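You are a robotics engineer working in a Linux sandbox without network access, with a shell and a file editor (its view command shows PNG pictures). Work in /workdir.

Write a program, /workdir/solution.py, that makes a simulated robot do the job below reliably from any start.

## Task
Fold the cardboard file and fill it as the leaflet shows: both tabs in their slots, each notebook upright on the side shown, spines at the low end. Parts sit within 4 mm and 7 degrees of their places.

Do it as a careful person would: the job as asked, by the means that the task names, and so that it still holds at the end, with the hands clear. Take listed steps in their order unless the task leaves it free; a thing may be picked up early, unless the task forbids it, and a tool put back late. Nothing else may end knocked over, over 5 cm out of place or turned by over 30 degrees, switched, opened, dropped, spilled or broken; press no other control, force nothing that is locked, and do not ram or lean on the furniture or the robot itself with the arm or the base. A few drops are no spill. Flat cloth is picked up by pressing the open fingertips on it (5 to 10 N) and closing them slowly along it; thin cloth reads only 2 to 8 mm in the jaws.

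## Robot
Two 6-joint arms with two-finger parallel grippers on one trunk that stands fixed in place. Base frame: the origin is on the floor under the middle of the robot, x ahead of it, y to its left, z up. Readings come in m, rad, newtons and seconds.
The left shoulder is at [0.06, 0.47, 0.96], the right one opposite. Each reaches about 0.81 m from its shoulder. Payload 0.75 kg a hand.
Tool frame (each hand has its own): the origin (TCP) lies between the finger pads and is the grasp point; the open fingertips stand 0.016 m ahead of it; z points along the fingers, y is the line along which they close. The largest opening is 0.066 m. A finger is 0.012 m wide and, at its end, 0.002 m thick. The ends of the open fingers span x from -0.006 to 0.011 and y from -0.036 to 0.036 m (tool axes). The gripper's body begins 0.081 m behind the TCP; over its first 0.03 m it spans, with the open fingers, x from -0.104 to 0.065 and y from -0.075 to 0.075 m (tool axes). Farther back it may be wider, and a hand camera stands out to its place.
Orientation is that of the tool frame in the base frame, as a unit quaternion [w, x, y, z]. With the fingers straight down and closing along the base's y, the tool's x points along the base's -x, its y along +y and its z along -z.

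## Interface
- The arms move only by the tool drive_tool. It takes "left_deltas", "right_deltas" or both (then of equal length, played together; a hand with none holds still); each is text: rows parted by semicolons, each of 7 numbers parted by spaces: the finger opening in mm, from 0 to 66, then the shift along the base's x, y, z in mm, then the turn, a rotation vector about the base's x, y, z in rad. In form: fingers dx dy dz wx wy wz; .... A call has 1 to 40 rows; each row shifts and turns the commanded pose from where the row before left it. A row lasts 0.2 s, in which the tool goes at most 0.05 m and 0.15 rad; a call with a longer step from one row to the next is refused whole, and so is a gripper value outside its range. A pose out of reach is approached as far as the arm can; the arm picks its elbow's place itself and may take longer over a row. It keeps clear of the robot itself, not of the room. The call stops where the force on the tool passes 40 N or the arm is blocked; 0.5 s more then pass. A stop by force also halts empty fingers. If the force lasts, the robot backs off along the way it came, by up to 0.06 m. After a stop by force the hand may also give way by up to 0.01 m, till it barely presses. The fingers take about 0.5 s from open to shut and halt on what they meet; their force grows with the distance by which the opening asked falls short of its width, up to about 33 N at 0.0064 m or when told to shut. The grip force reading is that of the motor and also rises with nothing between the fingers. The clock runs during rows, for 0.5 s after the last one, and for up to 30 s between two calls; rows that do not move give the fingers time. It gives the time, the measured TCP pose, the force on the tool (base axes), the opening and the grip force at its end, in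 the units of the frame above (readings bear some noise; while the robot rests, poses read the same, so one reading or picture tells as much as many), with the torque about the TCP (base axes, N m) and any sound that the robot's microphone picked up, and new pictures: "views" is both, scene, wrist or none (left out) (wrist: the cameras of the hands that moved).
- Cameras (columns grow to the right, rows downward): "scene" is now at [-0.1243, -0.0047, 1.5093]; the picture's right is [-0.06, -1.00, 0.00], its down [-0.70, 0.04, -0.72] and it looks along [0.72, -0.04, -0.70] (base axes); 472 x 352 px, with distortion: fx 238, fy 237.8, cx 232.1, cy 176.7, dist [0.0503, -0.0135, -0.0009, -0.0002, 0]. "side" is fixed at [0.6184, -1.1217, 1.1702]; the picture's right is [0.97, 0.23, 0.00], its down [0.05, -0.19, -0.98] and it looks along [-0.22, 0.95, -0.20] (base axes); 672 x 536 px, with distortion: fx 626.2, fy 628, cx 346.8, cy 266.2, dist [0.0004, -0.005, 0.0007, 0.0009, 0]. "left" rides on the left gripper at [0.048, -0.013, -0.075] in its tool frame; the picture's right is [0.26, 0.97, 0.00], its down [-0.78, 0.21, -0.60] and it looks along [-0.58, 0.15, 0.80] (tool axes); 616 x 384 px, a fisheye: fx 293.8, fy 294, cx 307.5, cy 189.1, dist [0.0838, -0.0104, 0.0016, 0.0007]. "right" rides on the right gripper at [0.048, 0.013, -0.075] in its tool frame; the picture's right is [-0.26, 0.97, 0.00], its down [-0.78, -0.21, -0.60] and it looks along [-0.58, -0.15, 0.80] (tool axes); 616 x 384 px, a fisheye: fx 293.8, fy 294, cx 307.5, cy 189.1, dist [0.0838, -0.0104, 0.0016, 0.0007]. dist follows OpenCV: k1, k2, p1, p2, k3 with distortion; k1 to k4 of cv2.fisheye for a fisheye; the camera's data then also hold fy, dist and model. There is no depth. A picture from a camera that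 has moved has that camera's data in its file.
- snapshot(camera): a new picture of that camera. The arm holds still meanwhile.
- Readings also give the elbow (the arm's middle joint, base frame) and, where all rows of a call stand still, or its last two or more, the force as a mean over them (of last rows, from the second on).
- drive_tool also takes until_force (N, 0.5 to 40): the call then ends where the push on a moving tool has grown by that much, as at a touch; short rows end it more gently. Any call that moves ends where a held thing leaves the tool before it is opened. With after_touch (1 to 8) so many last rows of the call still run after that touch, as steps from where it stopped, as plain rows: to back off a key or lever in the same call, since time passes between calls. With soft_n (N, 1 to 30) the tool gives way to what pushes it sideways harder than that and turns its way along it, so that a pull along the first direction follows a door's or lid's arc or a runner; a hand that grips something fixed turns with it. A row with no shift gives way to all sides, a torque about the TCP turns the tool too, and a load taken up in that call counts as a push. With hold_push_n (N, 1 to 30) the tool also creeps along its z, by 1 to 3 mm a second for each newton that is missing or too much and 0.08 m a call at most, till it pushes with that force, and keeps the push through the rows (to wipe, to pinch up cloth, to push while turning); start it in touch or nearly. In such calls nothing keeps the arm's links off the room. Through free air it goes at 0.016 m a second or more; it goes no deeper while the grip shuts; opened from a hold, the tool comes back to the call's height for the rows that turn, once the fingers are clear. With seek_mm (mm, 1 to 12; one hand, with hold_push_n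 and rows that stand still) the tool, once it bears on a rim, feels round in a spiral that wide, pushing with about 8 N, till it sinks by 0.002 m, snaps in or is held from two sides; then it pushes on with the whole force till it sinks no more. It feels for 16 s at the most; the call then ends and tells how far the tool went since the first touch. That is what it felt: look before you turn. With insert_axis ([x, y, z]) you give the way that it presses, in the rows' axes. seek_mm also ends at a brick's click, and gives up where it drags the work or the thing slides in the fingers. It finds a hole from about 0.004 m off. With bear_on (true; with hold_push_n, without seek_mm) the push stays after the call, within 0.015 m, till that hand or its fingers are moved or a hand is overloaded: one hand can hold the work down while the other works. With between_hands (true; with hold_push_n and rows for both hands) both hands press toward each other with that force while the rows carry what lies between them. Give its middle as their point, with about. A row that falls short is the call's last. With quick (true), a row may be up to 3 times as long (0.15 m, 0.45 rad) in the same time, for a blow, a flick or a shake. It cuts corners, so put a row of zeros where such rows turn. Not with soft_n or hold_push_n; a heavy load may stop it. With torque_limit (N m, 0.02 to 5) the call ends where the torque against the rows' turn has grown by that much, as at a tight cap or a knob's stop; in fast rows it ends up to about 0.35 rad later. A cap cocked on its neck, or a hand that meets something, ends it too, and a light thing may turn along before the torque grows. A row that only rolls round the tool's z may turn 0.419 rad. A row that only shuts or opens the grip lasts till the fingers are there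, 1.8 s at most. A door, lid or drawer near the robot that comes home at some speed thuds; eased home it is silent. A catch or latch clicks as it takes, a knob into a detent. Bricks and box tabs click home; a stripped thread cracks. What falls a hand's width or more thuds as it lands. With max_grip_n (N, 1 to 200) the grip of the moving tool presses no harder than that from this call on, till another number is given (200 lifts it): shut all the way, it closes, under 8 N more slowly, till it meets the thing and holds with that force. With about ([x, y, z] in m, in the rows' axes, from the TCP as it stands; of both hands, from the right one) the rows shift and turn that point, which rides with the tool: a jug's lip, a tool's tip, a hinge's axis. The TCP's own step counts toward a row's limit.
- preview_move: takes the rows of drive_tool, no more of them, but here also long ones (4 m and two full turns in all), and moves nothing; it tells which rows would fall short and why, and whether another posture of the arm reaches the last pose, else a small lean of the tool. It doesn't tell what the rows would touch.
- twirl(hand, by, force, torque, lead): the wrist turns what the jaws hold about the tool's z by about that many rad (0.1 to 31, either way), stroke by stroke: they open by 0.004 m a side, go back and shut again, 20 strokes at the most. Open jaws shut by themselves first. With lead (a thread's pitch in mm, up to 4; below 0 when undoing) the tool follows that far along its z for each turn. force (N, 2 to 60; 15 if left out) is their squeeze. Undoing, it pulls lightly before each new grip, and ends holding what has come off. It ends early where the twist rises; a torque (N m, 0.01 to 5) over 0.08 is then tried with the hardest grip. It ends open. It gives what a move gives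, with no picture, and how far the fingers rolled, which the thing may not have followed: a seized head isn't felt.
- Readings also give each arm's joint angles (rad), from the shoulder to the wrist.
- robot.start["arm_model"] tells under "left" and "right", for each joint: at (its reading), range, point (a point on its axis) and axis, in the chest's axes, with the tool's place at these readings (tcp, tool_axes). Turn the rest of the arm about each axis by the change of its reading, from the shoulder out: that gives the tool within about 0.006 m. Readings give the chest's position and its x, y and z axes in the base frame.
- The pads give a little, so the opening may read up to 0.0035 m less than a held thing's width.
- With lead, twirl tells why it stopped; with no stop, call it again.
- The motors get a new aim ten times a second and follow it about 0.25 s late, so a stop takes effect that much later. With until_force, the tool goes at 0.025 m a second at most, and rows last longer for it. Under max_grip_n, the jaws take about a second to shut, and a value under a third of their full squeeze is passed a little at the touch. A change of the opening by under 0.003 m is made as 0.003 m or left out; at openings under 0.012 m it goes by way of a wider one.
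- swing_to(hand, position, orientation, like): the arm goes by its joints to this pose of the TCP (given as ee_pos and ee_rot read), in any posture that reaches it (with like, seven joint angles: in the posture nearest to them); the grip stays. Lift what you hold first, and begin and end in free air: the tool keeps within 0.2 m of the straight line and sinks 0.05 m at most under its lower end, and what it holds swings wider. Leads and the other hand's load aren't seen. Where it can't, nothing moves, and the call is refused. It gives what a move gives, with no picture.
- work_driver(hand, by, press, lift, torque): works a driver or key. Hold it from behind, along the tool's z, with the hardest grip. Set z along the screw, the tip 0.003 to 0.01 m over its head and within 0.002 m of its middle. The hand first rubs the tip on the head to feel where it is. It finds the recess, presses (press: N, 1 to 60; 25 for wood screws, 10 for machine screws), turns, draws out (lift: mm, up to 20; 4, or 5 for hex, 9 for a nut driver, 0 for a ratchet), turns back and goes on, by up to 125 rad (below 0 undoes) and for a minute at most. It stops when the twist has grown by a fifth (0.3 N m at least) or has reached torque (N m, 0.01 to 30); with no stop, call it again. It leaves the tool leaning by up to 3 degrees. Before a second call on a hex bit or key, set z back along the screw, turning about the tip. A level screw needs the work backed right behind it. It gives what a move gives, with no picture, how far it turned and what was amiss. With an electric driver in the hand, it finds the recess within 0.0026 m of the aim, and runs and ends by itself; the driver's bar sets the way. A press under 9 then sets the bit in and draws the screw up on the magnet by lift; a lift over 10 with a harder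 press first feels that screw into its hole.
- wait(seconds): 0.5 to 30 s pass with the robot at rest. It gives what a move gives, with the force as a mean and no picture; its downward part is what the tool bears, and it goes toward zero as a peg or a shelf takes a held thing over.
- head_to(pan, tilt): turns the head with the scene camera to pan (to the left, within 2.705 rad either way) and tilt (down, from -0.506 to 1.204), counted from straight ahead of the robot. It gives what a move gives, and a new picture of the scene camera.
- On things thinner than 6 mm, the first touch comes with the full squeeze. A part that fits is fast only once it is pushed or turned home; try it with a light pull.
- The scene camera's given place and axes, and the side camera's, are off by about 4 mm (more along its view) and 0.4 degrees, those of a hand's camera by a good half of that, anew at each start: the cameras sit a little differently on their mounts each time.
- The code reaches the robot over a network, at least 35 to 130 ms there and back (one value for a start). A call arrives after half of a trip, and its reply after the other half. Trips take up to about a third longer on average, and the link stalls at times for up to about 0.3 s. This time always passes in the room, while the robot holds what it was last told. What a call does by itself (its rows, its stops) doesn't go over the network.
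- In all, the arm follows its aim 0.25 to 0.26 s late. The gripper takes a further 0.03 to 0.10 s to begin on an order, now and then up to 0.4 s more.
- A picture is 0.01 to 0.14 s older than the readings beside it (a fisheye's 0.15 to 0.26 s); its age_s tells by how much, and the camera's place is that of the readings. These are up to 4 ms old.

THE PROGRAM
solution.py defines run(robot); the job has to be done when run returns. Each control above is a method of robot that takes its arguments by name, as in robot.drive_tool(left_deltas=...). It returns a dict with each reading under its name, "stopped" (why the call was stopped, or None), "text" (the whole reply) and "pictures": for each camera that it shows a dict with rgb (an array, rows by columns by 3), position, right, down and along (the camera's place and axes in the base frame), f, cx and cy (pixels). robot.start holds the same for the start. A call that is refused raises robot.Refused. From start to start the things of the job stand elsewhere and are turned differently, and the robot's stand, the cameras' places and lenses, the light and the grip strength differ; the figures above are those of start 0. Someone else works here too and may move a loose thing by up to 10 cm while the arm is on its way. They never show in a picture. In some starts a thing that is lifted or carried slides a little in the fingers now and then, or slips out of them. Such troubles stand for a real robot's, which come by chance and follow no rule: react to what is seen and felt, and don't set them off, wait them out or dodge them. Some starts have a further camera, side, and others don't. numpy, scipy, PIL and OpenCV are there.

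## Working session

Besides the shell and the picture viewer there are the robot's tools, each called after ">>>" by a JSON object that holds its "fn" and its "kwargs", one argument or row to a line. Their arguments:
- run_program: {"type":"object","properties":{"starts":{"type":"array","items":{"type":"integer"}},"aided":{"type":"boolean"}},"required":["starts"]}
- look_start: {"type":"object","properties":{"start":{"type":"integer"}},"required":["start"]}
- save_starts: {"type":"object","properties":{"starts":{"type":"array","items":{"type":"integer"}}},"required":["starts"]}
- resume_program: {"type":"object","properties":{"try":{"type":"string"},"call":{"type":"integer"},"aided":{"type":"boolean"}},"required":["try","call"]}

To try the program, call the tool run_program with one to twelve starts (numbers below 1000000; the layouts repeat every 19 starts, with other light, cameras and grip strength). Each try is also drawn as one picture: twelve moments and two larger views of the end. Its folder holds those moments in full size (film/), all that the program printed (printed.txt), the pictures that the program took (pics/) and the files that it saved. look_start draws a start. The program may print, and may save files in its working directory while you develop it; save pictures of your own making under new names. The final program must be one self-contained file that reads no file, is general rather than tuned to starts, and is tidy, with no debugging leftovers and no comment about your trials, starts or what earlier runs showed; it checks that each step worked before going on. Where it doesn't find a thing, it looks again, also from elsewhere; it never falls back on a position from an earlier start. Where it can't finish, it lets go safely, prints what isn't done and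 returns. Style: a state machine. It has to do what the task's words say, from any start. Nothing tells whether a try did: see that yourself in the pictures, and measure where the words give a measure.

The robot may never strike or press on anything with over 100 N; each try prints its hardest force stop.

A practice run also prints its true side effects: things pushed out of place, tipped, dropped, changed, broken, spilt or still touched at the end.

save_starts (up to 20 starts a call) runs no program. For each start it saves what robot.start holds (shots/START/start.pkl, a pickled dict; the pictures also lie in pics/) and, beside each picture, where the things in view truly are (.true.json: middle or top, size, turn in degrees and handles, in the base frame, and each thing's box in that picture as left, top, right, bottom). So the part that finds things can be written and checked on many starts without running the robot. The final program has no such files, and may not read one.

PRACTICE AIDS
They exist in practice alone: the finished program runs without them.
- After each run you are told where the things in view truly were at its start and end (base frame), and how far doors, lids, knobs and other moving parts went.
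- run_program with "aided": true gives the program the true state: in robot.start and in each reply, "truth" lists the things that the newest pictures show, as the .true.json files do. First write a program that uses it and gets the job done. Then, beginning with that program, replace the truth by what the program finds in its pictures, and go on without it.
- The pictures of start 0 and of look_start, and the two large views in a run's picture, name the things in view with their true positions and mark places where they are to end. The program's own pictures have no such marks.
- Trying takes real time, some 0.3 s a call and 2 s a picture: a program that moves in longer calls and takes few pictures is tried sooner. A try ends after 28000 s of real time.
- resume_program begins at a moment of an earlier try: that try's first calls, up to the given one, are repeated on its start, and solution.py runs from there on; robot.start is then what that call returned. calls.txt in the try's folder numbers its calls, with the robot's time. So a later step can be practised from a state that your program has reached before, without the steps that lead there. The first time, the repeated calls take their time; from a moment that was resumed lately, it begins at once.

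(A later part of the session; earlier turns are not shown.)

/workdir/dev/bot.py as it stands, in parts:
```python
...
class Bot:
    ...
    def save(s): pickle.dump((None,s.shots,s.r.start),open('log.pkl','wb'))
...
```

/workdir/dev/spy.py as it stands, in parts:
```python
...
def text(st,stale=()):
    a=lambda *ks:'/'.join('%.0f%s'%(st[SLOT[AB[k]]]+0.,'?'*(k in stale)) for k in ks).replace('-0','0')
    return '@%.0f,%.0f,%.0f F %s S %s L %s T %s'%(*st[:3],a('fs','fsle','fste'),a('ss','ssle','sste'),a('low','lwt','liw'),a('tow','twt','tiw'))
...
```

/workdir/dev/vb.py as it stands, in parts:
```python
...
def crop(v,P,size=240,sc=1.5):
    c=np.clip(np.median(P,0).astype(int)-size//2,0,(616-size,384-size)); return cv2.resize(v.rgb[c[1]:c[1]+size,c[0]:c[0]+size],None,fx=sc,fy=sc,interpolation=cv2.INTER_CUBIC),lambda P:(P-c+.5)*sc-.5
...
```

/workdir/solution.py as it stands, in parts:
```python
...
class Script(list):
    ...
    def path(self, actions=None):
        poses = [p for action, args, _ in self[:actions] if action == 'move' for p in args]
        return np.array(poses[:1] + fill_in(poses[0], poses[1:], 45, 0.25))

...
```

View /workdir/runs/109_start464/film.png

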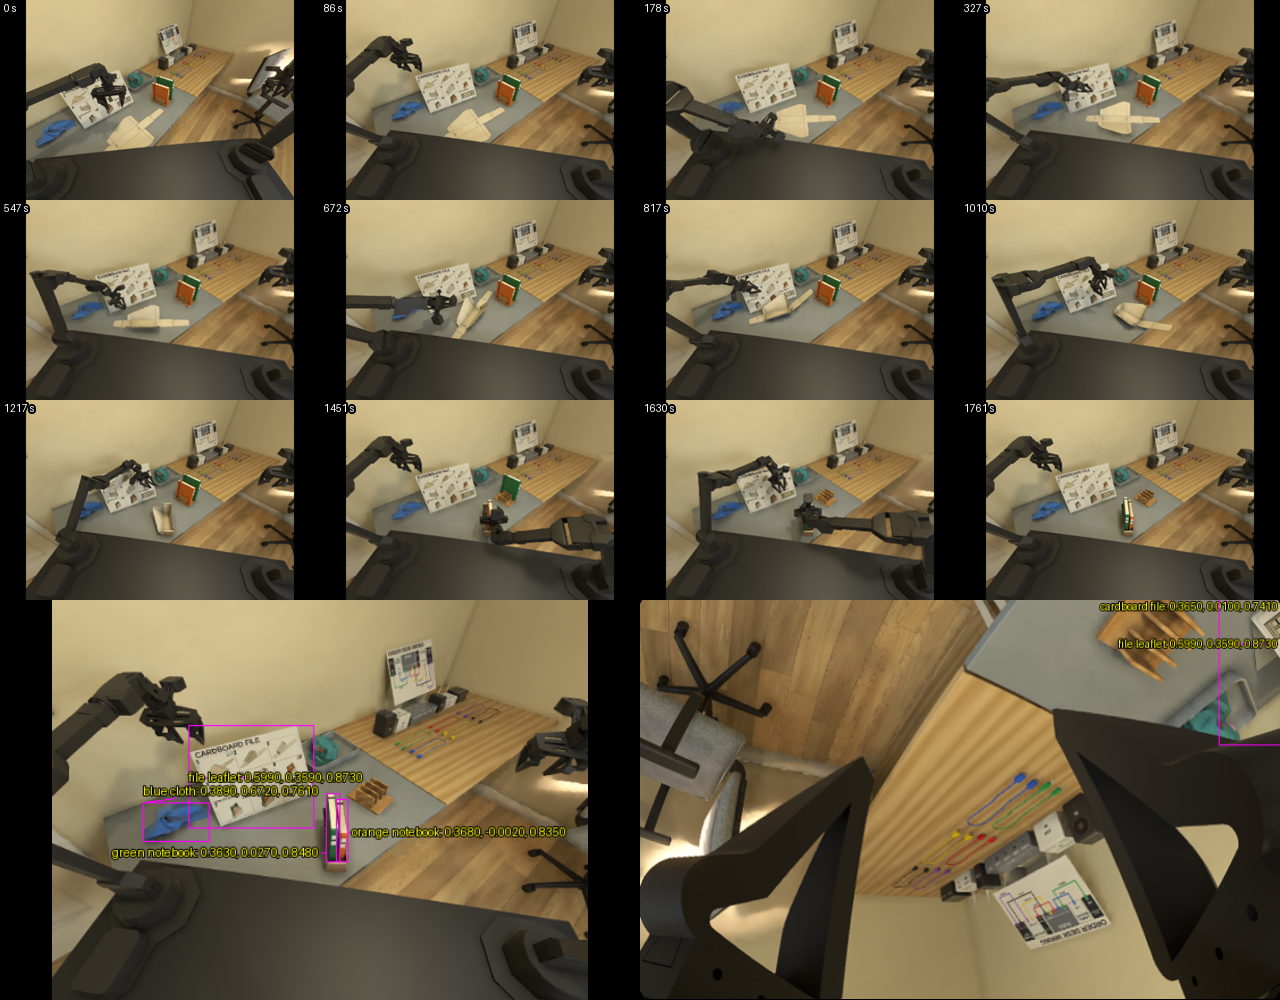

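```bash
cd /workdir; sed -n 1,110p src/30_card*.py; echo ......; grep -n "def \|Fold(" src/60_moves*.py
```

```text
# ---------------------------------------------------------------- the file
# Its frame: the origin under the middle of the floor, x to the tall end, y to the second side.
# Its state: x, y and turn on the table, then the angle of each crease.

FIRST, SECOND, LOW, TALL = -1, 1, -1, 1
CARD = 3.0
Panel = namedtuple('Panel', 'parent point axis outline')
WALL_X = {TALL: (97.2, 218.1, 225.0, 343.8), LOW: (97.2, 155.4, 162.2, 218.3)}
EAR_X, EAR_TIP, SIDE_Y = 94.0, 121.5, 31.5


def band(x0, x1, w0, w1):
    return np.array([(x0, -w0), (x1, -w1), (x1, w1), (x0, w0)])


def side_top(x):
    return min(152.7, 89.3 + (x + EAR_X) * 63.4 / 152.5)


def cut_blank():
    panels = {'floor': Panel(None, None, None, band(-97.2, 97.2, SIDE_Y, SIDE_Y))}
    for s in (FIRST, SECOND):
        outline = [(-EAR_X, SIDE_Y), (-EAR_X, 89.3), (58.5, 152.7), (EAR_X, 152.7), (EAR_X, SIDE_Y)]
        panels['side', s] = Panel('floor', (0, s * SIDE_Y, CARD / 2), s * X, np.array(outline) * (1, s))
        for e, root, tip in ((LOW, 87.5, 75.5), (TALL, 149.5, 138.7)):
            outline = [(EAR_X, 35), (EAR_X, root), (EAR_TIP, tip), (EAR_TIP, 39), (EAR_TIP - 4, 35)]
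            panels['ear', s, e] = Panel(('side', s), (e * EAR_X, 0, CARD / 2), -e * Y, np.array(outline) * (e, s))
    for e, x in WALL_X.items():
        parent = 'floor'
        for i, (part, w0, w1) in enumerate((('outer', 33, 33), ('top', 28.7, 28.7), ('inner', 28.8, 25.6))):
            panels[part, e] = Panel(parent, (e * x[i], 0, CARD / 2), -e * Y, band(e * x[i], e * x[i + 1], w0, w1))
            parent = part, e
    return panels


PANELS = cut_blank()
NUMBER = {name: i for i, name in enumerate(PANELS)}
SLOT = {name: i + 2 for name, i in NUMBER.items() if i}


def lineage(name):
    return [] if name == 'floor' else lineage(PANELS[name].parent) + [name]


def altered(state, changes):
    state = np.array(state, float)
    for name, angle in changes.items():
        state[SLOT[name]] = angle
    return state


def strip_angles(state, e):
    return state[[SLOT[part, e] for part in ('outer', 'top', 'inner')]]


def curled_over(state, e):
    return strip_angles(state, e)[1:].sum() > 66


def latched(state, e):
    outer, top, inner = strip_angles(state, e)
    return outer > 74 and outer + top + inner > 250


def panel_frame(name, state):
    """Takes a point of the flat blank to where this panel has it, in the file's frame."""
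    frame = HERE
    for link in lineage(name):
        frame = frame @ hinge(PANELS[link].point, PANELS[link].axis, state[..., SLOT[link]])
    return frame


def panel_frames(state):
    """The frames of all panels in the base frame: (..., panels, 4, 4)."""
    frames = {'floor': on_table(state[..., :3])}
    for name, slot in SLOT.items():
        panel = PANELS[name]
        frames[name] = frames[panel.parent] @ hinge(panel.point, panel.axis, state[..., slot])
    return np.stack(list(frames.values()), -3)


def edges_of(outline):
    """Start, direction, outward normal and length of each edge of a convex outline."""
    for a, b in zip(outline, np.roll(outline, -1, 0)):
        along = unit(b - a)
        out = np.array([along[1], -along[0]])
        yield a, along, out * np.sign(out @ (a - outline.mean(0))), np.linalg.norm(b - a)


def model_blank(spacing=4.0):
    """Points along all edges with their outward normals and panels, and the faces of each panel."""
    points, normals, owners, faces = [], [], [], []
    for i, panel in enumerate(PANELS.values()):
        planes = [(0, 0, -1, 0), (0, 0, 1, -CARD)]
        for a, along, out, length in edges_of(panel.outline):
            planes.append((*out, 0, -out @ a))
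            n = int((length - 3) / spacing)
            for t in (np.arange(n) - (n - 1) / 2) * spacing + length / 2:
                points.append((*(a + t * along), CARD / 2))
                normals.append((*out, 0))
                owners.append(i)
        faces.append((planes + planes[2:])[:7])
    return np.array(points), np.array(normals), np.array(owners), np.array(faces, float)


EDGE_POINTS, EDGE_NORMALS, EDGE_PANEL, FACES = model_blank()
MOVED_BY = np.array([[link in lineage(name) for link in SLOT] for name in PANELS])
HINGE_POINTS = np.array([PANELS[name].point for name in SLOT])
HINGE_AXES = np.array([PANELS[name].axis for name in SLOT])
......
11:    def __init__(self, state, panel):
19:    def go(self, *poses, opening=None, step=20, angle=0.1):
23:    def engage(self):
27:    def do(self, action, *args):
31:    def path(self, actions=None):
35:    def card_gaps(self, path, panels):
41:    def margins(self, arm, spots):
55:    def hold_margins(self, arm, spots):
70:def hand(tip, along, closing):
76:def back(tip, distance):
80:def up(tip, distance):
84:def face_hold(point, heading):
89:def at_angle(state, name, hold):
94:def sweep(where, start, end, n=5):
98:def hook_ear(state, s, press, grip):
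103:    def jaws(angle, gap=0):
113:def scoop(state, name, edge, heading, slope, depth, nip, spare):
122:    def rim(angle):
125:    def under(angle, opening):
142:def let_go(script, tip, opening, distance):
146:def start_side(state, s, slope, skew, roll):
152:    def at(ear_angle, side_angle):
160:def raise_side(state, s, x, skew, slope):
168:def fold_side(state, s, skew, slope):
180:def fold_ear(state, s, e, skew, far=122, rest=68):
191:def take_side(state, s, x, skew, panel='floor', depth=25):
198:def fold_outer_wall(state, e, s, x, skew, slide):
212:def along_strip(e, angles, distance):
219:def over_end(e, point, pitch, across=True):
225:def holds_for(state, e):
232:def take_low_wall(state, skew):
237:def curl_wall(state, e, pitch, skew):
246:    def at(outer, bend, gap=0):
259:def straddle_wall(state, e, pitch, stand):
264:    def apex(outer):
267:    def over(point, pitch, deep, gap):
281:def upright(e, outer_finger, opening, height):
285:def seat_tab(script, e, finger, height):
296:def astride(e, outer, opening):
302:def rock_upright(script, e):
308:def latch_low_wall(state, pitch):
317:def latch_tall_wall(state, pitch, stand):
329:def stand_side(state, s, x, skew):
336:def ways_to_slide(state, carried):
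340:    def add(script, tip, opening, retreat):
364:def above(angles):
369:def out_of_the_way(ear, side_folded, state):
373:def moves(make, *choices):
377:def plan_folds():
383:        folds += [Fold(f'lift the {word} low ear', above({low: 19, side: 13}), moves(hook_ear, (s, 9, 13), (s, 4, 16), (s, 14, 22)), {low: 30}),
384:                  Fold(f'lift the {word} side', above({side: 13}), moves(start_side, *ways), {side: 22})]
387:        folds.append(Fold(f'raise the {word} side', above({('side', s): 38}), moves(raise_side, *ways), {('side', s): 48}))
391:        folds += [Fold(f'ease back the {word} low ear', partial(out_of_the_way, low, done), moves(fold_ear, *unbend), {low: 22}),
392:                  Fold(f'fold the {word} side', done, moves(fold_side, *ways), {('side', s): 64, low: 17})]
396:            folds.append(Fold(f'fold the {word} {end} ear', above({('ear', s, e): 42}), moves(fold_ear, *ways), {('ear', s, e): 63}))
399:        folds.append(Fold(f'raise the {word} wall', above({('outer', e): 28}), moves(fold_outer_wall, *ways),
407:        folds += [Fold(f'curl the {word} wall', partial(curled_over, e=e), moves(curl_wall, *ways), dict(zip(strip, curled))),
408:                  Fold(f'latch the {word} wall', partial(latched, e=e), latches[e], shut)]
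411:        folds.append(Fold(f'stand the {word} side', above({('side', s): 85}), moves(stand_side, *ways),
```

```bash
cd /workdir; head -c 1500 runs/109_start462/calls.txt; echo; grep -il click runs/109_start462/* 2>/dev/null; grep -i click runs/109_start46[24]/calls.txt | cut -c1-250 | head; echo; grep -v REL runs/108_start419/out.txt | cut -c1-220 | head -90
```

```text
1 1.2 s swing_to
2 2.4 s swing_to
3 3.6 s swing_to
4 5.4 s swing_to
5 6.8 s head_to
6 8.5 s head_to
7 9.9 s head_to
8 39.0 s swing_to
9 39.8 s drive_tool
10 41.2 s swing_to
11 42.0 s drive_tool
12 44.6 s swing_to
13 45.4 s drive_tool
14 46.9 s swing_to
15 47.7 s drive_tool
16 50.1 s swing_to
17 50.9 s drive_tool
18 52.7 s swing_to
19 53.5 s drive_tool
20 54.8 s swing_to
21 55.6 s drive_tool
22 57.8 s swing_to
23 58.6 s drive_tool
24 62.5 s swing_to
25 63.3 s drive_tool
26 76.5 s swing_to
27 80.6 s swing_to
28 80.7 s snapshot
29 84.3 s swing_to
30 85.1 s drive_tool
31 87.8 s swing_to
32 88.6 s drive_tool
33 92.4 s swing_to
34 93.2 s drive_tool
35 97.7 s swing_to
36 98.5 s drive_tool
37 100.8 s swing_to
38 101.6 s drive_tool
39 103.0 s swing_to
40 103.8 s drive_tool
41 112.8 s swing_to
42 115.7 s swing_to
43 115.8 s snapshot
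44 119.4 s swing_to
45 120.2 s drive_tool
46 122.1 s swing_to
47 122.9 s drive_tool
48 127.0 s swing_to
49 127.8 s drive_tool
50 134.7 s swing_to
51 135.4 s drive_tool
52 139.4 s snapshot
53 142.8 s swing_to
54 143.6 s drive_tool
55 144.4 s drive_tool
56 145.2 s drive_tool
57 146.4 s drive_tool
58 147.8 s drive_tool
59 149.2 s drive_tool
60 154.8 s drive_tool
61 156.2 s drive_tool
62 159.4 s drive_tool
63 161.0 s wait
64 162.3 s drive_tool
65 163.7 s drive_tool
66 164.5 s drive_tool
67 167.9 s swing_to
68 168.7 s drive_tool
69 171.0 s swing_to
70 171.8 s drive_tool
71 176.1 s snapshot
72 179.3 s swing_to
73 180.1 s drive_tool
74 181.2 s drive_tool
75 182.0 
runs/109_start462/solution.py

  49 begin                        @343,131,-70 F 0/0/0 S 0/0/0 L 0/0/0 T 0/0/0? 
  68 lift first low ear:0(0.23)   @345,129,-70 F 0/29/0 S 0/0/0 L 0/0/0 T 0/0/0 
  86 slide l 400,100,-70          @406,100,-69 F 0/29/0 S 0/0/0 L 1/0/0 T 0/0/0 
 111 lift first side:4(0.25)      @414,99,-65 F 16/30/0 S 1/0/0 L 0/0/-1 T 0/0/0? 
 130 lift second low ear:0(0.34)  @416,98,-65 F 16/30/0 S 0/30/0 L 0/0/0 T 0/0/0 
 148 slide l 440,0,-70            @440,-5,-71 F 16/30/0 S 0/30/0 L 1/0/0 T 0/0/0 
 173 lift second side:1(0.36)     @436,-11,-75 F 16/30/0 S 19/30/0 L 1/0/0 T 0/0/0 
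 196 raise first side:6(0.26)     @449,-5,-71 F 45/30/0 S 20/30/0 L 0/0/0 T 0/0/0 
 221 fold first side:2(0.35)      @452,-5,-71 F 63/17/0 S 19/30/0 L 0/1/0 T 0/0/0 
 241 slide l 360,60,-50           @363,58,-50 F 63/17/0 S 19/30/0 L 0/1/0 T 0/0/0 
 265 raise second side:4(0.39)    @361,59,-51 F 60/17/0 S 50/30/0 L 0/1/0 T 0/0/0? 
 289 fold second side:4(0.27)     @360,57,-52 F 60/17/0 S 64/16/0 L 1/1/0 T 0/0/0 
 309 slide l 320,240,-70          @320,235,-70 F 60/17/0 S 63/16/0 L 1/1/0 T 0/0/0? 
 327 fold first tall ear:0(0.52)  @318,236,-68 F 59/17/62 S 62/16/0 L 1/1/0 T 0/0/0 
 347 fold second tall ear:2(0.43) @310,230,-67 F 59/17/62 S 58/16/60 L 1/1/0 T 0/0/0 v3 
 362 slide l 420,100,-20          @420,100,-20 F 59/17/62 S 58/16/60 L 1/1/0 T 0/0/0? 
 380 fold first low ear:0(0.42)   @420,99,-20 F 58/63/62 S 58/16/60 L 1/1/0 T 0/0?/0? !fste+20 
 397 fold second low ear:0(0.40)  @413,91,-23 F 58/63/62 S 57/61/60 L 0/1/0 T 0/0/0? !fste+11 
 414 slide l 400,200,-60          @401,204,-60 F 57/63/62 S 57/61/60 L 0/1/0 T 0/0/0 
 433 raise tall wall:16(0.39)     @403,207,-60 F 58/63/62 S 54/61/60 L 0/1/0 T 35/1/1 
 453 slide l 420,0,-120           @423,-2,-120 F 58/63/62 S 54/61/60 L 1/0/0 T 33/1/1 
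 470 raise low wall:10(0.47)      @424,-1,-120 F 56/63/62 S 54/61/60 L 47/1/1 T 36/1/1 
 501 curl low wall:9(0.29)        @426,1,-120 F 52/63/62 S 53/61/60 L 53/75/2 T 36/1/1 !fste+10 
 553 latch low wall:0(0.27)       @426,-2,-120 F 50/86/62 S 50/86/60 L 86/87/92 T 34/1/1 click
 587 curl tall wall:15(0.40)      @428,-1,-121 F 50/86/62 S 50/86/60 L 86/87/92 T 45/85/2 
 655 latch tall wall:6(0.29)      @434,-1,-122 F 49/86/84 S 50/86/84 L 86/87/92 T 84/88/92 slip slip slip REHOLD w11 click
 676 stand first side:3(0.34)     @434,-1,-121 F 89/89/89 S 50/89/89 L 89/87/92 T 90/88/92 
 692 slide l 340,0,0              @339,-0,-1 F 89/89/89 S 50/89/89 L 89/87/92 T 90/88/92 
 713 stand second side:0(0.43)    @337,-1,-1 F 89/89/89 S 91/89/89 L 90/87/92 T 90/88/92 
   orange r2 true tilt 0.0 err -0.6,0.1,0.4 yaw 0.1 seen 0.0,-0.0  
   green r2 true tilt 0.0 err 0.3,-0.4,-0.6 yaw -0.2 seen 0.0,0.0  
   orange r2 true tilt 0.0 err -0.1,-1.3,0.3 yaw -0.5 seen -0.1,0.0  
   orange held2 true @-1.3,8.4,159.5 yaw 0.6 tilt 0.0 err 0.5,-0.4,-0.2 yaw -0.6 seen -0.6,0.1  
   orange held2 true @-1.3,6.4,147.5 yaw -0.4 tilt 1.0 err -0.4,0.5,0.8 yaw 0.2 seen -0.5,0.5  (file err -0.7,0.7,0.0)
   orange l2 true @-0.3,4.4,-0.5 yaw 0.6 tilt 0.0 err 0.1,0.2,0.4 yaw -0.6 seen 0.0,0.0  (file err -0.5,1.0,-0.1)
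   orange l2 true @0.7,0.4,-0.5 yaw -0.4 tilt 0.0 err 0.8,0.8,0.1 yaw 0.1 seen 0.0,0.0  (file err -0.1,0.5,0.2)
 828 orange:(88, -14),(0, 160),1(0.33) @337,-1,-1 F 89/89/89 S 91/89/89 L 90/87/92 T 90/88/92 (file err -0.7,0.3,0.1) (file err -0.3,0.9,0.1)
   orange l2 true @0.7,0.4,-0.5 yaw -0.4 tilt 0.0 err 0.5,0.1,0.3 yaw 0.5 seen -0.0,-0.0  
   green r2 true tilt 0.0 err -0.6,-0.4,-0.5 yaw -0.5 seen -0.0,-0.0  
   green held2 true @-2.7,14.9,211.0 yaw -0.4 tilt 1.0 err 0.2,-0.4,-0.1 yaw 0.1 seen -1.3,0.4  
   green held2 true @-0.6,-2.1,147.0 yaw 0.6 tilt 1.0 err 0.3,0.6,-0.7 yaw -0.7 seen -0.5,0.4  (file err -0.6,1.3,-0.1)
   green l2 true @-1.6,1.3,0.0 yaw 1.2 tilt 0.0 err 0.0,1.0,-0.8 yaw -0.9 seen -0.1,0.0  (file err -0.9,1.2,0.1)
   green l2 true @-9.4,1.2,0.0 yaw 1.7 tilt 0.0 err 0.1,0.0,-0.6 yaw 0.2 seen -0.0,0.0  (file err 0.2,1.3,-0.4)
   green l2 true @-5.3,2.2,0.0 yaw 0.6 tilt 0.0 err 0.7,1.2,-0.4 yaw 0.5 seen -0.0,0.0  (file err -0.1,1.1,-0.1)
   green l2 true @-0.2,-0.7,0.0 yaw 0.6 tilt 0.0 err 0.2,0.7,-0.4 yaw 0.2 seen -0.0,0.0  (file err 0.2,1.4,-0.2 v3)
 971 green:(82, -5),(0, 212),1(0.34) @356,-2,-2 F 89/89/89 S 89/89/89 L 90/88/92 T 90/88/92 (file err -0.3,1.6,0.0) (file err 0.0,1.8,-0.4)
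   orange l2 true @-13.4,1.4,-0.5 yaw 1.6 tilt 0.0 err 0.8,-0.9,0.2 yaw 0.4 seen -0.0,-0.0  
   green l2 true @-0.2,-0.7,0.0 yaw 0.6 tilt 0.0 err 0.0,-0.3,-0.7 yaw 0.6 seen 0.0,0.0  
   green r2 true tilt 0.0 err 0.4,-0.9,-0.9 yaw 0.3 seen 0.0,-0.0  UNLOAD STOP
1020 unload green                 @356,-2,-2 F 89/89/89 S 89/89/89 L 89/88/91 T 90/88/92 (file err -0.6,1.2,0.6) 
   orange l2 true @-12.6,3.3,-0.5 yaw -0.3 tilt 0.0 err 0.2,0.3,0.0 yaw 0.2 seen 0.0,0.0  
   orange r2 true tilt 0.0 err 0.0,-0.6,-0.1 yaw 0.8 seen -0.1,0.0  
   orange l2 true @-2.2,2.0,-0.5 yaw -0.4 tilt 0.0 err 0.9,0.6,0.1 yaw -0.1 seen -0.0,0.0  
1070 adjust orange                @356,-2,-2 F 89/89/89 S 89/89/89 L 89/88/91 T 90/88/92 v3 (file err 0.1,0.7,0.3 v3) (file err -0.2,1.7,-0.1 v3)
   orange l2 true @-2.2,2.0,-0.5 yaw -0.4 tilt 0.0 err 0.9,0.1,0.2 yaw 0.3 seen 0.0,0.0  
   green r2 true tilt 0.0 err 1.2,-0.7,-0.4 yaw 0.8 seen 0.2,0.1  
   green held2 true @-2.4,15.5,210.0 yaw 0.6 tilt 0.0 err 0.7,-1.1,-0.2 yaw -0.6 seen -0.5,0.4  
   green held2 true @0.0,-0.4,146.0 yaw -0.4 tilt 0.0 err 0.2,-0.2,-0.4 yaw 0.0 seen -0.8,0.2  (file err -0.3,1.7,-0.2)
   green l2 true @-1.0,2.5,0.0 yaw 0.6 tilt 0.0 err 0.1,1.1,-0.6 yaw -0.5 seen -0.0,0.0  (file err -1.0,1.7,-0.0 v3)
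1168 green:(72, 0),(0, 212),0(0.39) @356,-2,-2 F 89/89/89 S 89/89/89 L 89/88/91 T 90/88/92 v3 (file err 0.2,0.7,0.2 v3) (file err -0.6,1.9,-0.4)
   orange l2 true @-2.2,2.0,-0.5 yaw -0.4 tilt 0.0 err -1.0,0.1,0.5 yaw 0.9 seen -0.0,0.0  
   green l2 true @-1.0,2.5,0.0 yaw 0.6 tilt 0.0 err 0.1,0.6,-0.3 yaw 0.3 seen -0.0,0.0  
END (look)  sim 2049 real 2681 cpu 479
```

```bash
cd /workdir; sed -n 278,334p src/60_moves*.py; grep -h "latch \(low\|tall\)" runs/10[0-8]_start*/out.txt | grep click | sed -E 's/.*latch (low|tall).* L ([0-9?\/-]+) T ([0-9?\/-]+)(.*)/\1 \2 \3/' | awk '{print $1, ($1=="low")?$2:$3}' | awk '{split($2,a,"/"); print $1, a[2]+0}' | sort | uniq -c | sort -k2,2 -k3,3n | tr '\n' ';'; echo; grep -n "def press" -A22 src/55_arm*.py; grep -n "def " src/55_arm*.py
```

```text
    return script.go(upright(e, finger, wide, height), step=6).do('go_on_alone'), finger


def upright(e, outer_finger, opening, height):
    return over_end(e, (outer_finger - opening / 2, height), 90, False)


def seat_tab(script, e, finger, height):
    """Let the tab drop into its slot, then stroke down the doubled wall, which takes the inner one home.

    A wall that has not latched springs against both fingers, and the file would come up with them.
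    """
    script.do('grip', 14).go(upright(e, finger, 10, height)).do('grip', 0, 5)
    script.go(upright(e, finger, 10, height - 8), step=2).do('pause', 0.5).do('hold_unless_clicked')
    script.do('grip', 14, FULL).do('grip', 20).do('grip', 40)
    return script.go(upright(e, finger + 18, 40, height), upright(e, finger + 18, 40, 152 if e == TALL else 92))


def astride(e, outer, opening):
    """The outer finger lies along a wall that leans."""
    point = (WALL_X[e][0], CARD / 2) + (38 if e == TALL else 11.5) * cs(outer) + (opening - CARD) / 2 * cs(outer + 90)
    return over_end(e, point, outer, False)


def rock_upright(script, e):
    """Stand a leaning wall up between shut fingers: the tab digs into the floor and bends the second crease."""
    script.do('grip', 0, FULL).do('press', 8).go(astride(e, 82, 10), astride(e, 94, 10), step=4, angle=0.05).do('pause', 0.5)
    return script.do('grip', 13).do('grip', 0).do('press', 0)


def latch_low_wall(state, pitch):
    """Squeeze the wall double. If the second crease does not give, the strip props the fingers open until it is rocked."""
    script, finger = straddle_wall(state, LOW, pitch, 92)
    for opening in (33, 29, 26, 22, 19, 16, 13, 10):
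        script.go(upright(LOW, finger, opening, 13), opening=opening, step=50)
    script.do('grip', 0, FULL).do('if_propped_open').go(astride(LOW, 80, 16), astride(LOW, 68, 16), step=4, angle=0.05)
    return seat_tab(rock_upright(script, LOW).do('in_any_case'), LOW, finger, 14)


def latch_tall_wall(state, pitch, stand):
    """The wall leans while the fingers close, so that the strip does not prop them open."""
    script, finger = straddle_wall(state, TALL, pitch, stand)
    shut = WALL_X[TALL][0] + CARD / 2
    for opening in (57, 52, 47, 42, 37, 33, 29, 26):
        script.go(upright(TALL, np.interp(opening, (10, 116 - stand), (shut, finger)), opening, 34), opening=opening, step=50)
    script.go(astride(TALL, 72, 26), step=6, angle=0.06)
    for opening in (22, 19, 16, 13):
        script.go(astride(TALL, 72, opening), opening=opening)
    return seat_tab(rock_upright(script, TALL), TALL, shut, 40)


def stand_side(state, s, x, skew):
    """Bring a side upright, so that its ears slide into the doubled end walls."""
    script, at, _ = take_side(state, s, x, skew, ('side', s), 30)
    script.do('press', 9).go(*sweep(at, state[SLOT['side', s]], 95), step=8).do('pause', 0.5)
    return script.go(at(90)).do('press', 0).do('grip', 24).go(back(at(90), 75))

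      5 low 82;      6 low 83;     10 low 84;      8 low 85;      7 low 86;      4 low 87;      2 low 88;      2 tall 84;      2 tall 86;      4 tall 88;      2 tall 91;      8 tall 92;      5 tall 94;      5 tall 95;      2 tall 96;      3 tall 97;      1 tall 98;
142:    def press(self, newtons):
143-        """Lean on what is under the fingertips."""
144-        tip, before = self.target, self.way
145-        torque = jacobian(self.side, self.goal).T @ (-newtons * Z) / 1000
146-        after = np.where(abs(GIVE * torque) > 0.001, np.sign(torque), before)
147-        rows = []
148-        for t in (0.25, 0.5, 0.75, 1):
149-            self.push, self.way = -t * newtons * Z, before + t * (after - before)
150-            rows.append(self.row(tip, self.opening))
151-        self.drive(rows)
152-
153-    def loosen(self):
154-        self.push = np.zeros(3)
155-        self.move(shift(z=5) @ self.target, opening=self.width + 8)
156-
157-    def pause(self, seconds):
158-        self.call('wait', seconds=seconds)
159-
160-    def swing(self, joints, halvings=3):
161-        start = self.joints
162-        self.goal, self.way, self.bias = joints, np.clip((joints - start) / 0.01, -1, 1), np.zeros(6)
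163-        led = np.clip(self.lead(), LOWEST, HIGHEST)
164-        self.aim = forward(self.side, led)
13:def raised(side, joints, height=1200):
26:    def __init__(self, robot, side, room):
35:    def call(self, control, **arguments):
39:    def read(self, name):
42:    def read_pose(self):
46:    def joints(self):
52:    def tip(self):
56:    def target(self):
60:    def width(self):
63:    def camera(self, joints, errors=None):
67:    def boxes(self, tip):
75:    def nearest(self, tip):
79:    def settle(self):
83:    def relax(self):
90:    def lead(self):
97:    def row(self, tip, opening):
107:    def drive(self, rows, **options):
115:    def move(self, *tips, opening=None, step=20, angle=0.1, **options):
131:    def trim(self, before):
138:    def grip(self, opening, force=None, **options):
142:    def press(self, newtons):
153:    def loosen(self):
157:    def pause(self, seconds):
160:    def swing(self, joints, halvings=3):
182:    def balls(self, postures):
189:    def gaps(self, stops):
195:    def slack(self, stops):
201:    def travel(self, joints):
210:    def park(self):
215:    def look(self):
```

```bash
cd /workdir; ls runs/109_start462/pics | tail -8; python3 - <<'E'
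import glob,os
from PIL import Image, ImageDraw
W,H=462,288
sheet=Image.new('RGB',(4*W,3*H))
for i,s in enumerate(range(460,472)):
    p=sorted(glob.glob(f'runs/109_start{s}/pics/*_left.png'),key=lambda p:int(os.path.basename(p).split('_')[0]))[-1]
    im=Image.open(p).convert('RGB'); w,h=im.size
    im=im.crop((w//2-200,h//2-150,w//2+200,h//2+100)).resize((W,H),Image.LANCZOS)
    ImageDraw.Draw(im).text((4,4),f'{s} {os.path.basename(p)}',fill=(255,255,0))
    sheet.paste(im,(i%4*W,i//4*H))
sheet.save('dev/ends_109.png')
E
cmp solution.py runs/109_start471/solution.py && echo same-as-run; grep -n "^import\|^from" solution.py; grep -n "print(" solution.py; grep -nE "\bopen\(|truth|pickle|imwrite|\.save\(|TODO|debug|start [0-9]|run [0-9]" solution.py
```

```text
945_left.json
945_left.png
947_left.json
947_left.png
949_left.json
949_left.png
950_scene.json
950_scene.png
same-as-run
5:import re
6:from collections import Counter, namedtuple
7:from copy import copy
8:from functools import partial
9:from itertools import accumulate, product
11:import cv2
12:import numpy as np
13:from scipy.ndimage import binary_opening, gaussian_filter, label, map_coordinates
14:from scipy.sparse import csr_matrix
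15:from scipy.sparse.csgraph import dijkstra
16:from scipy.spatial import KDTree
17:from scipy.spatial.transform import Rotation
2284:                print('Trouble:', trouble)
2464:            print('Not done: nothing was folded or filled.')
2467:        print('Not done: ' + '; '.join(map(errand, undone)) + '.' if undone else 'The file is folded and filled.')
```

View /workdir/dev/ends_109.png

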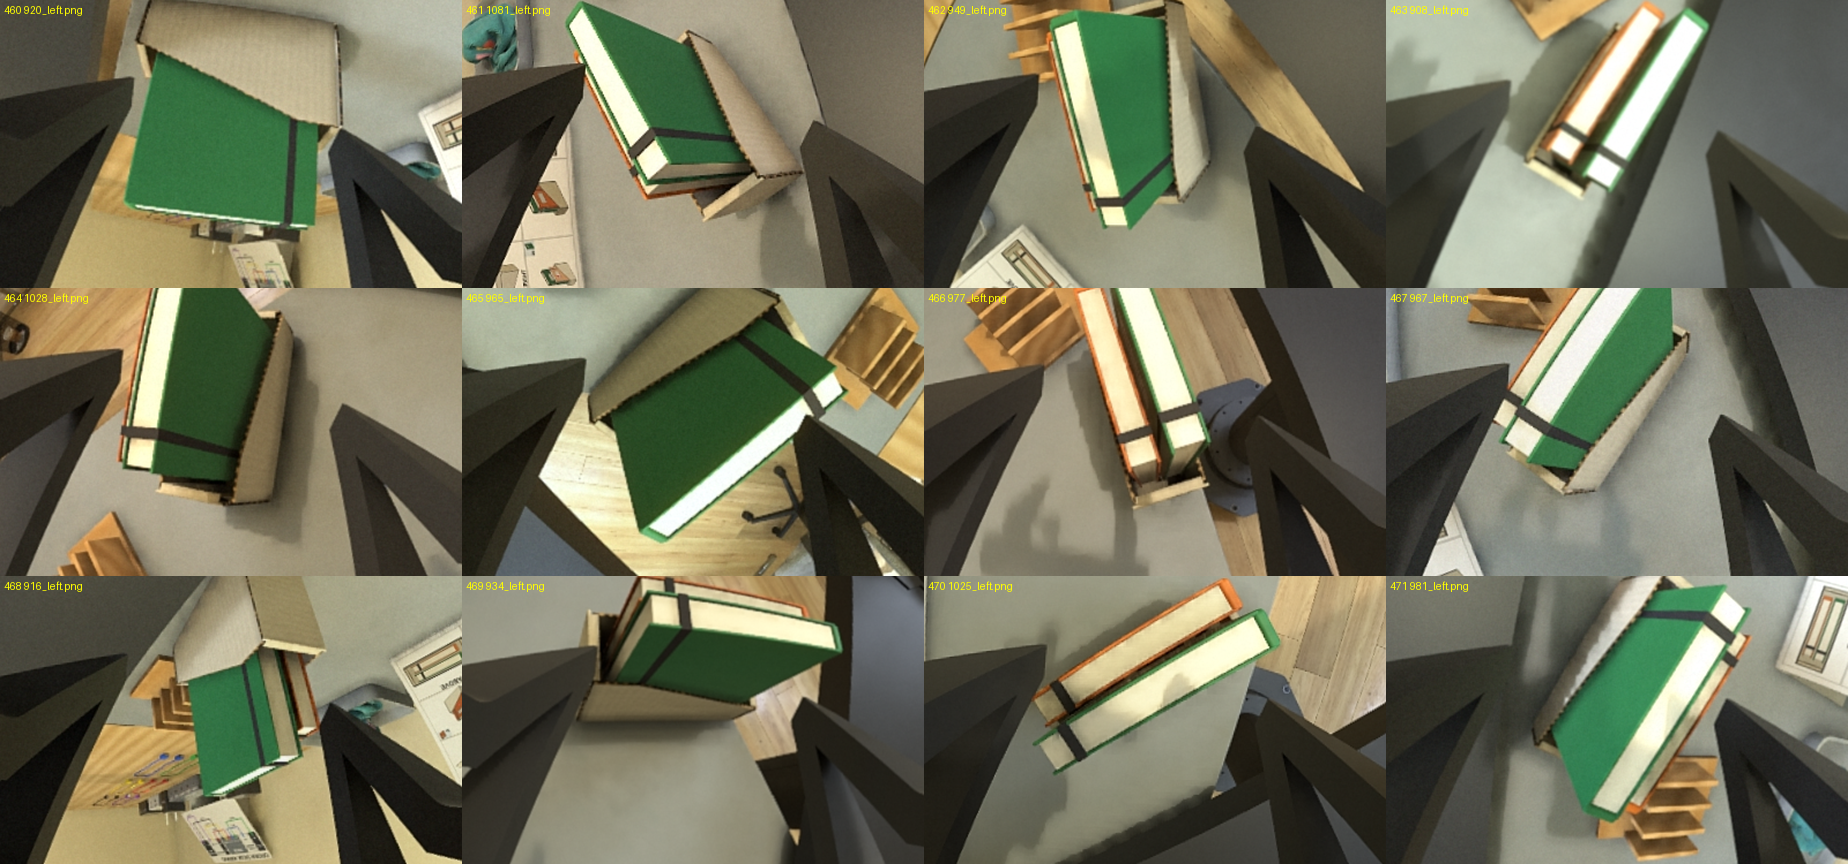

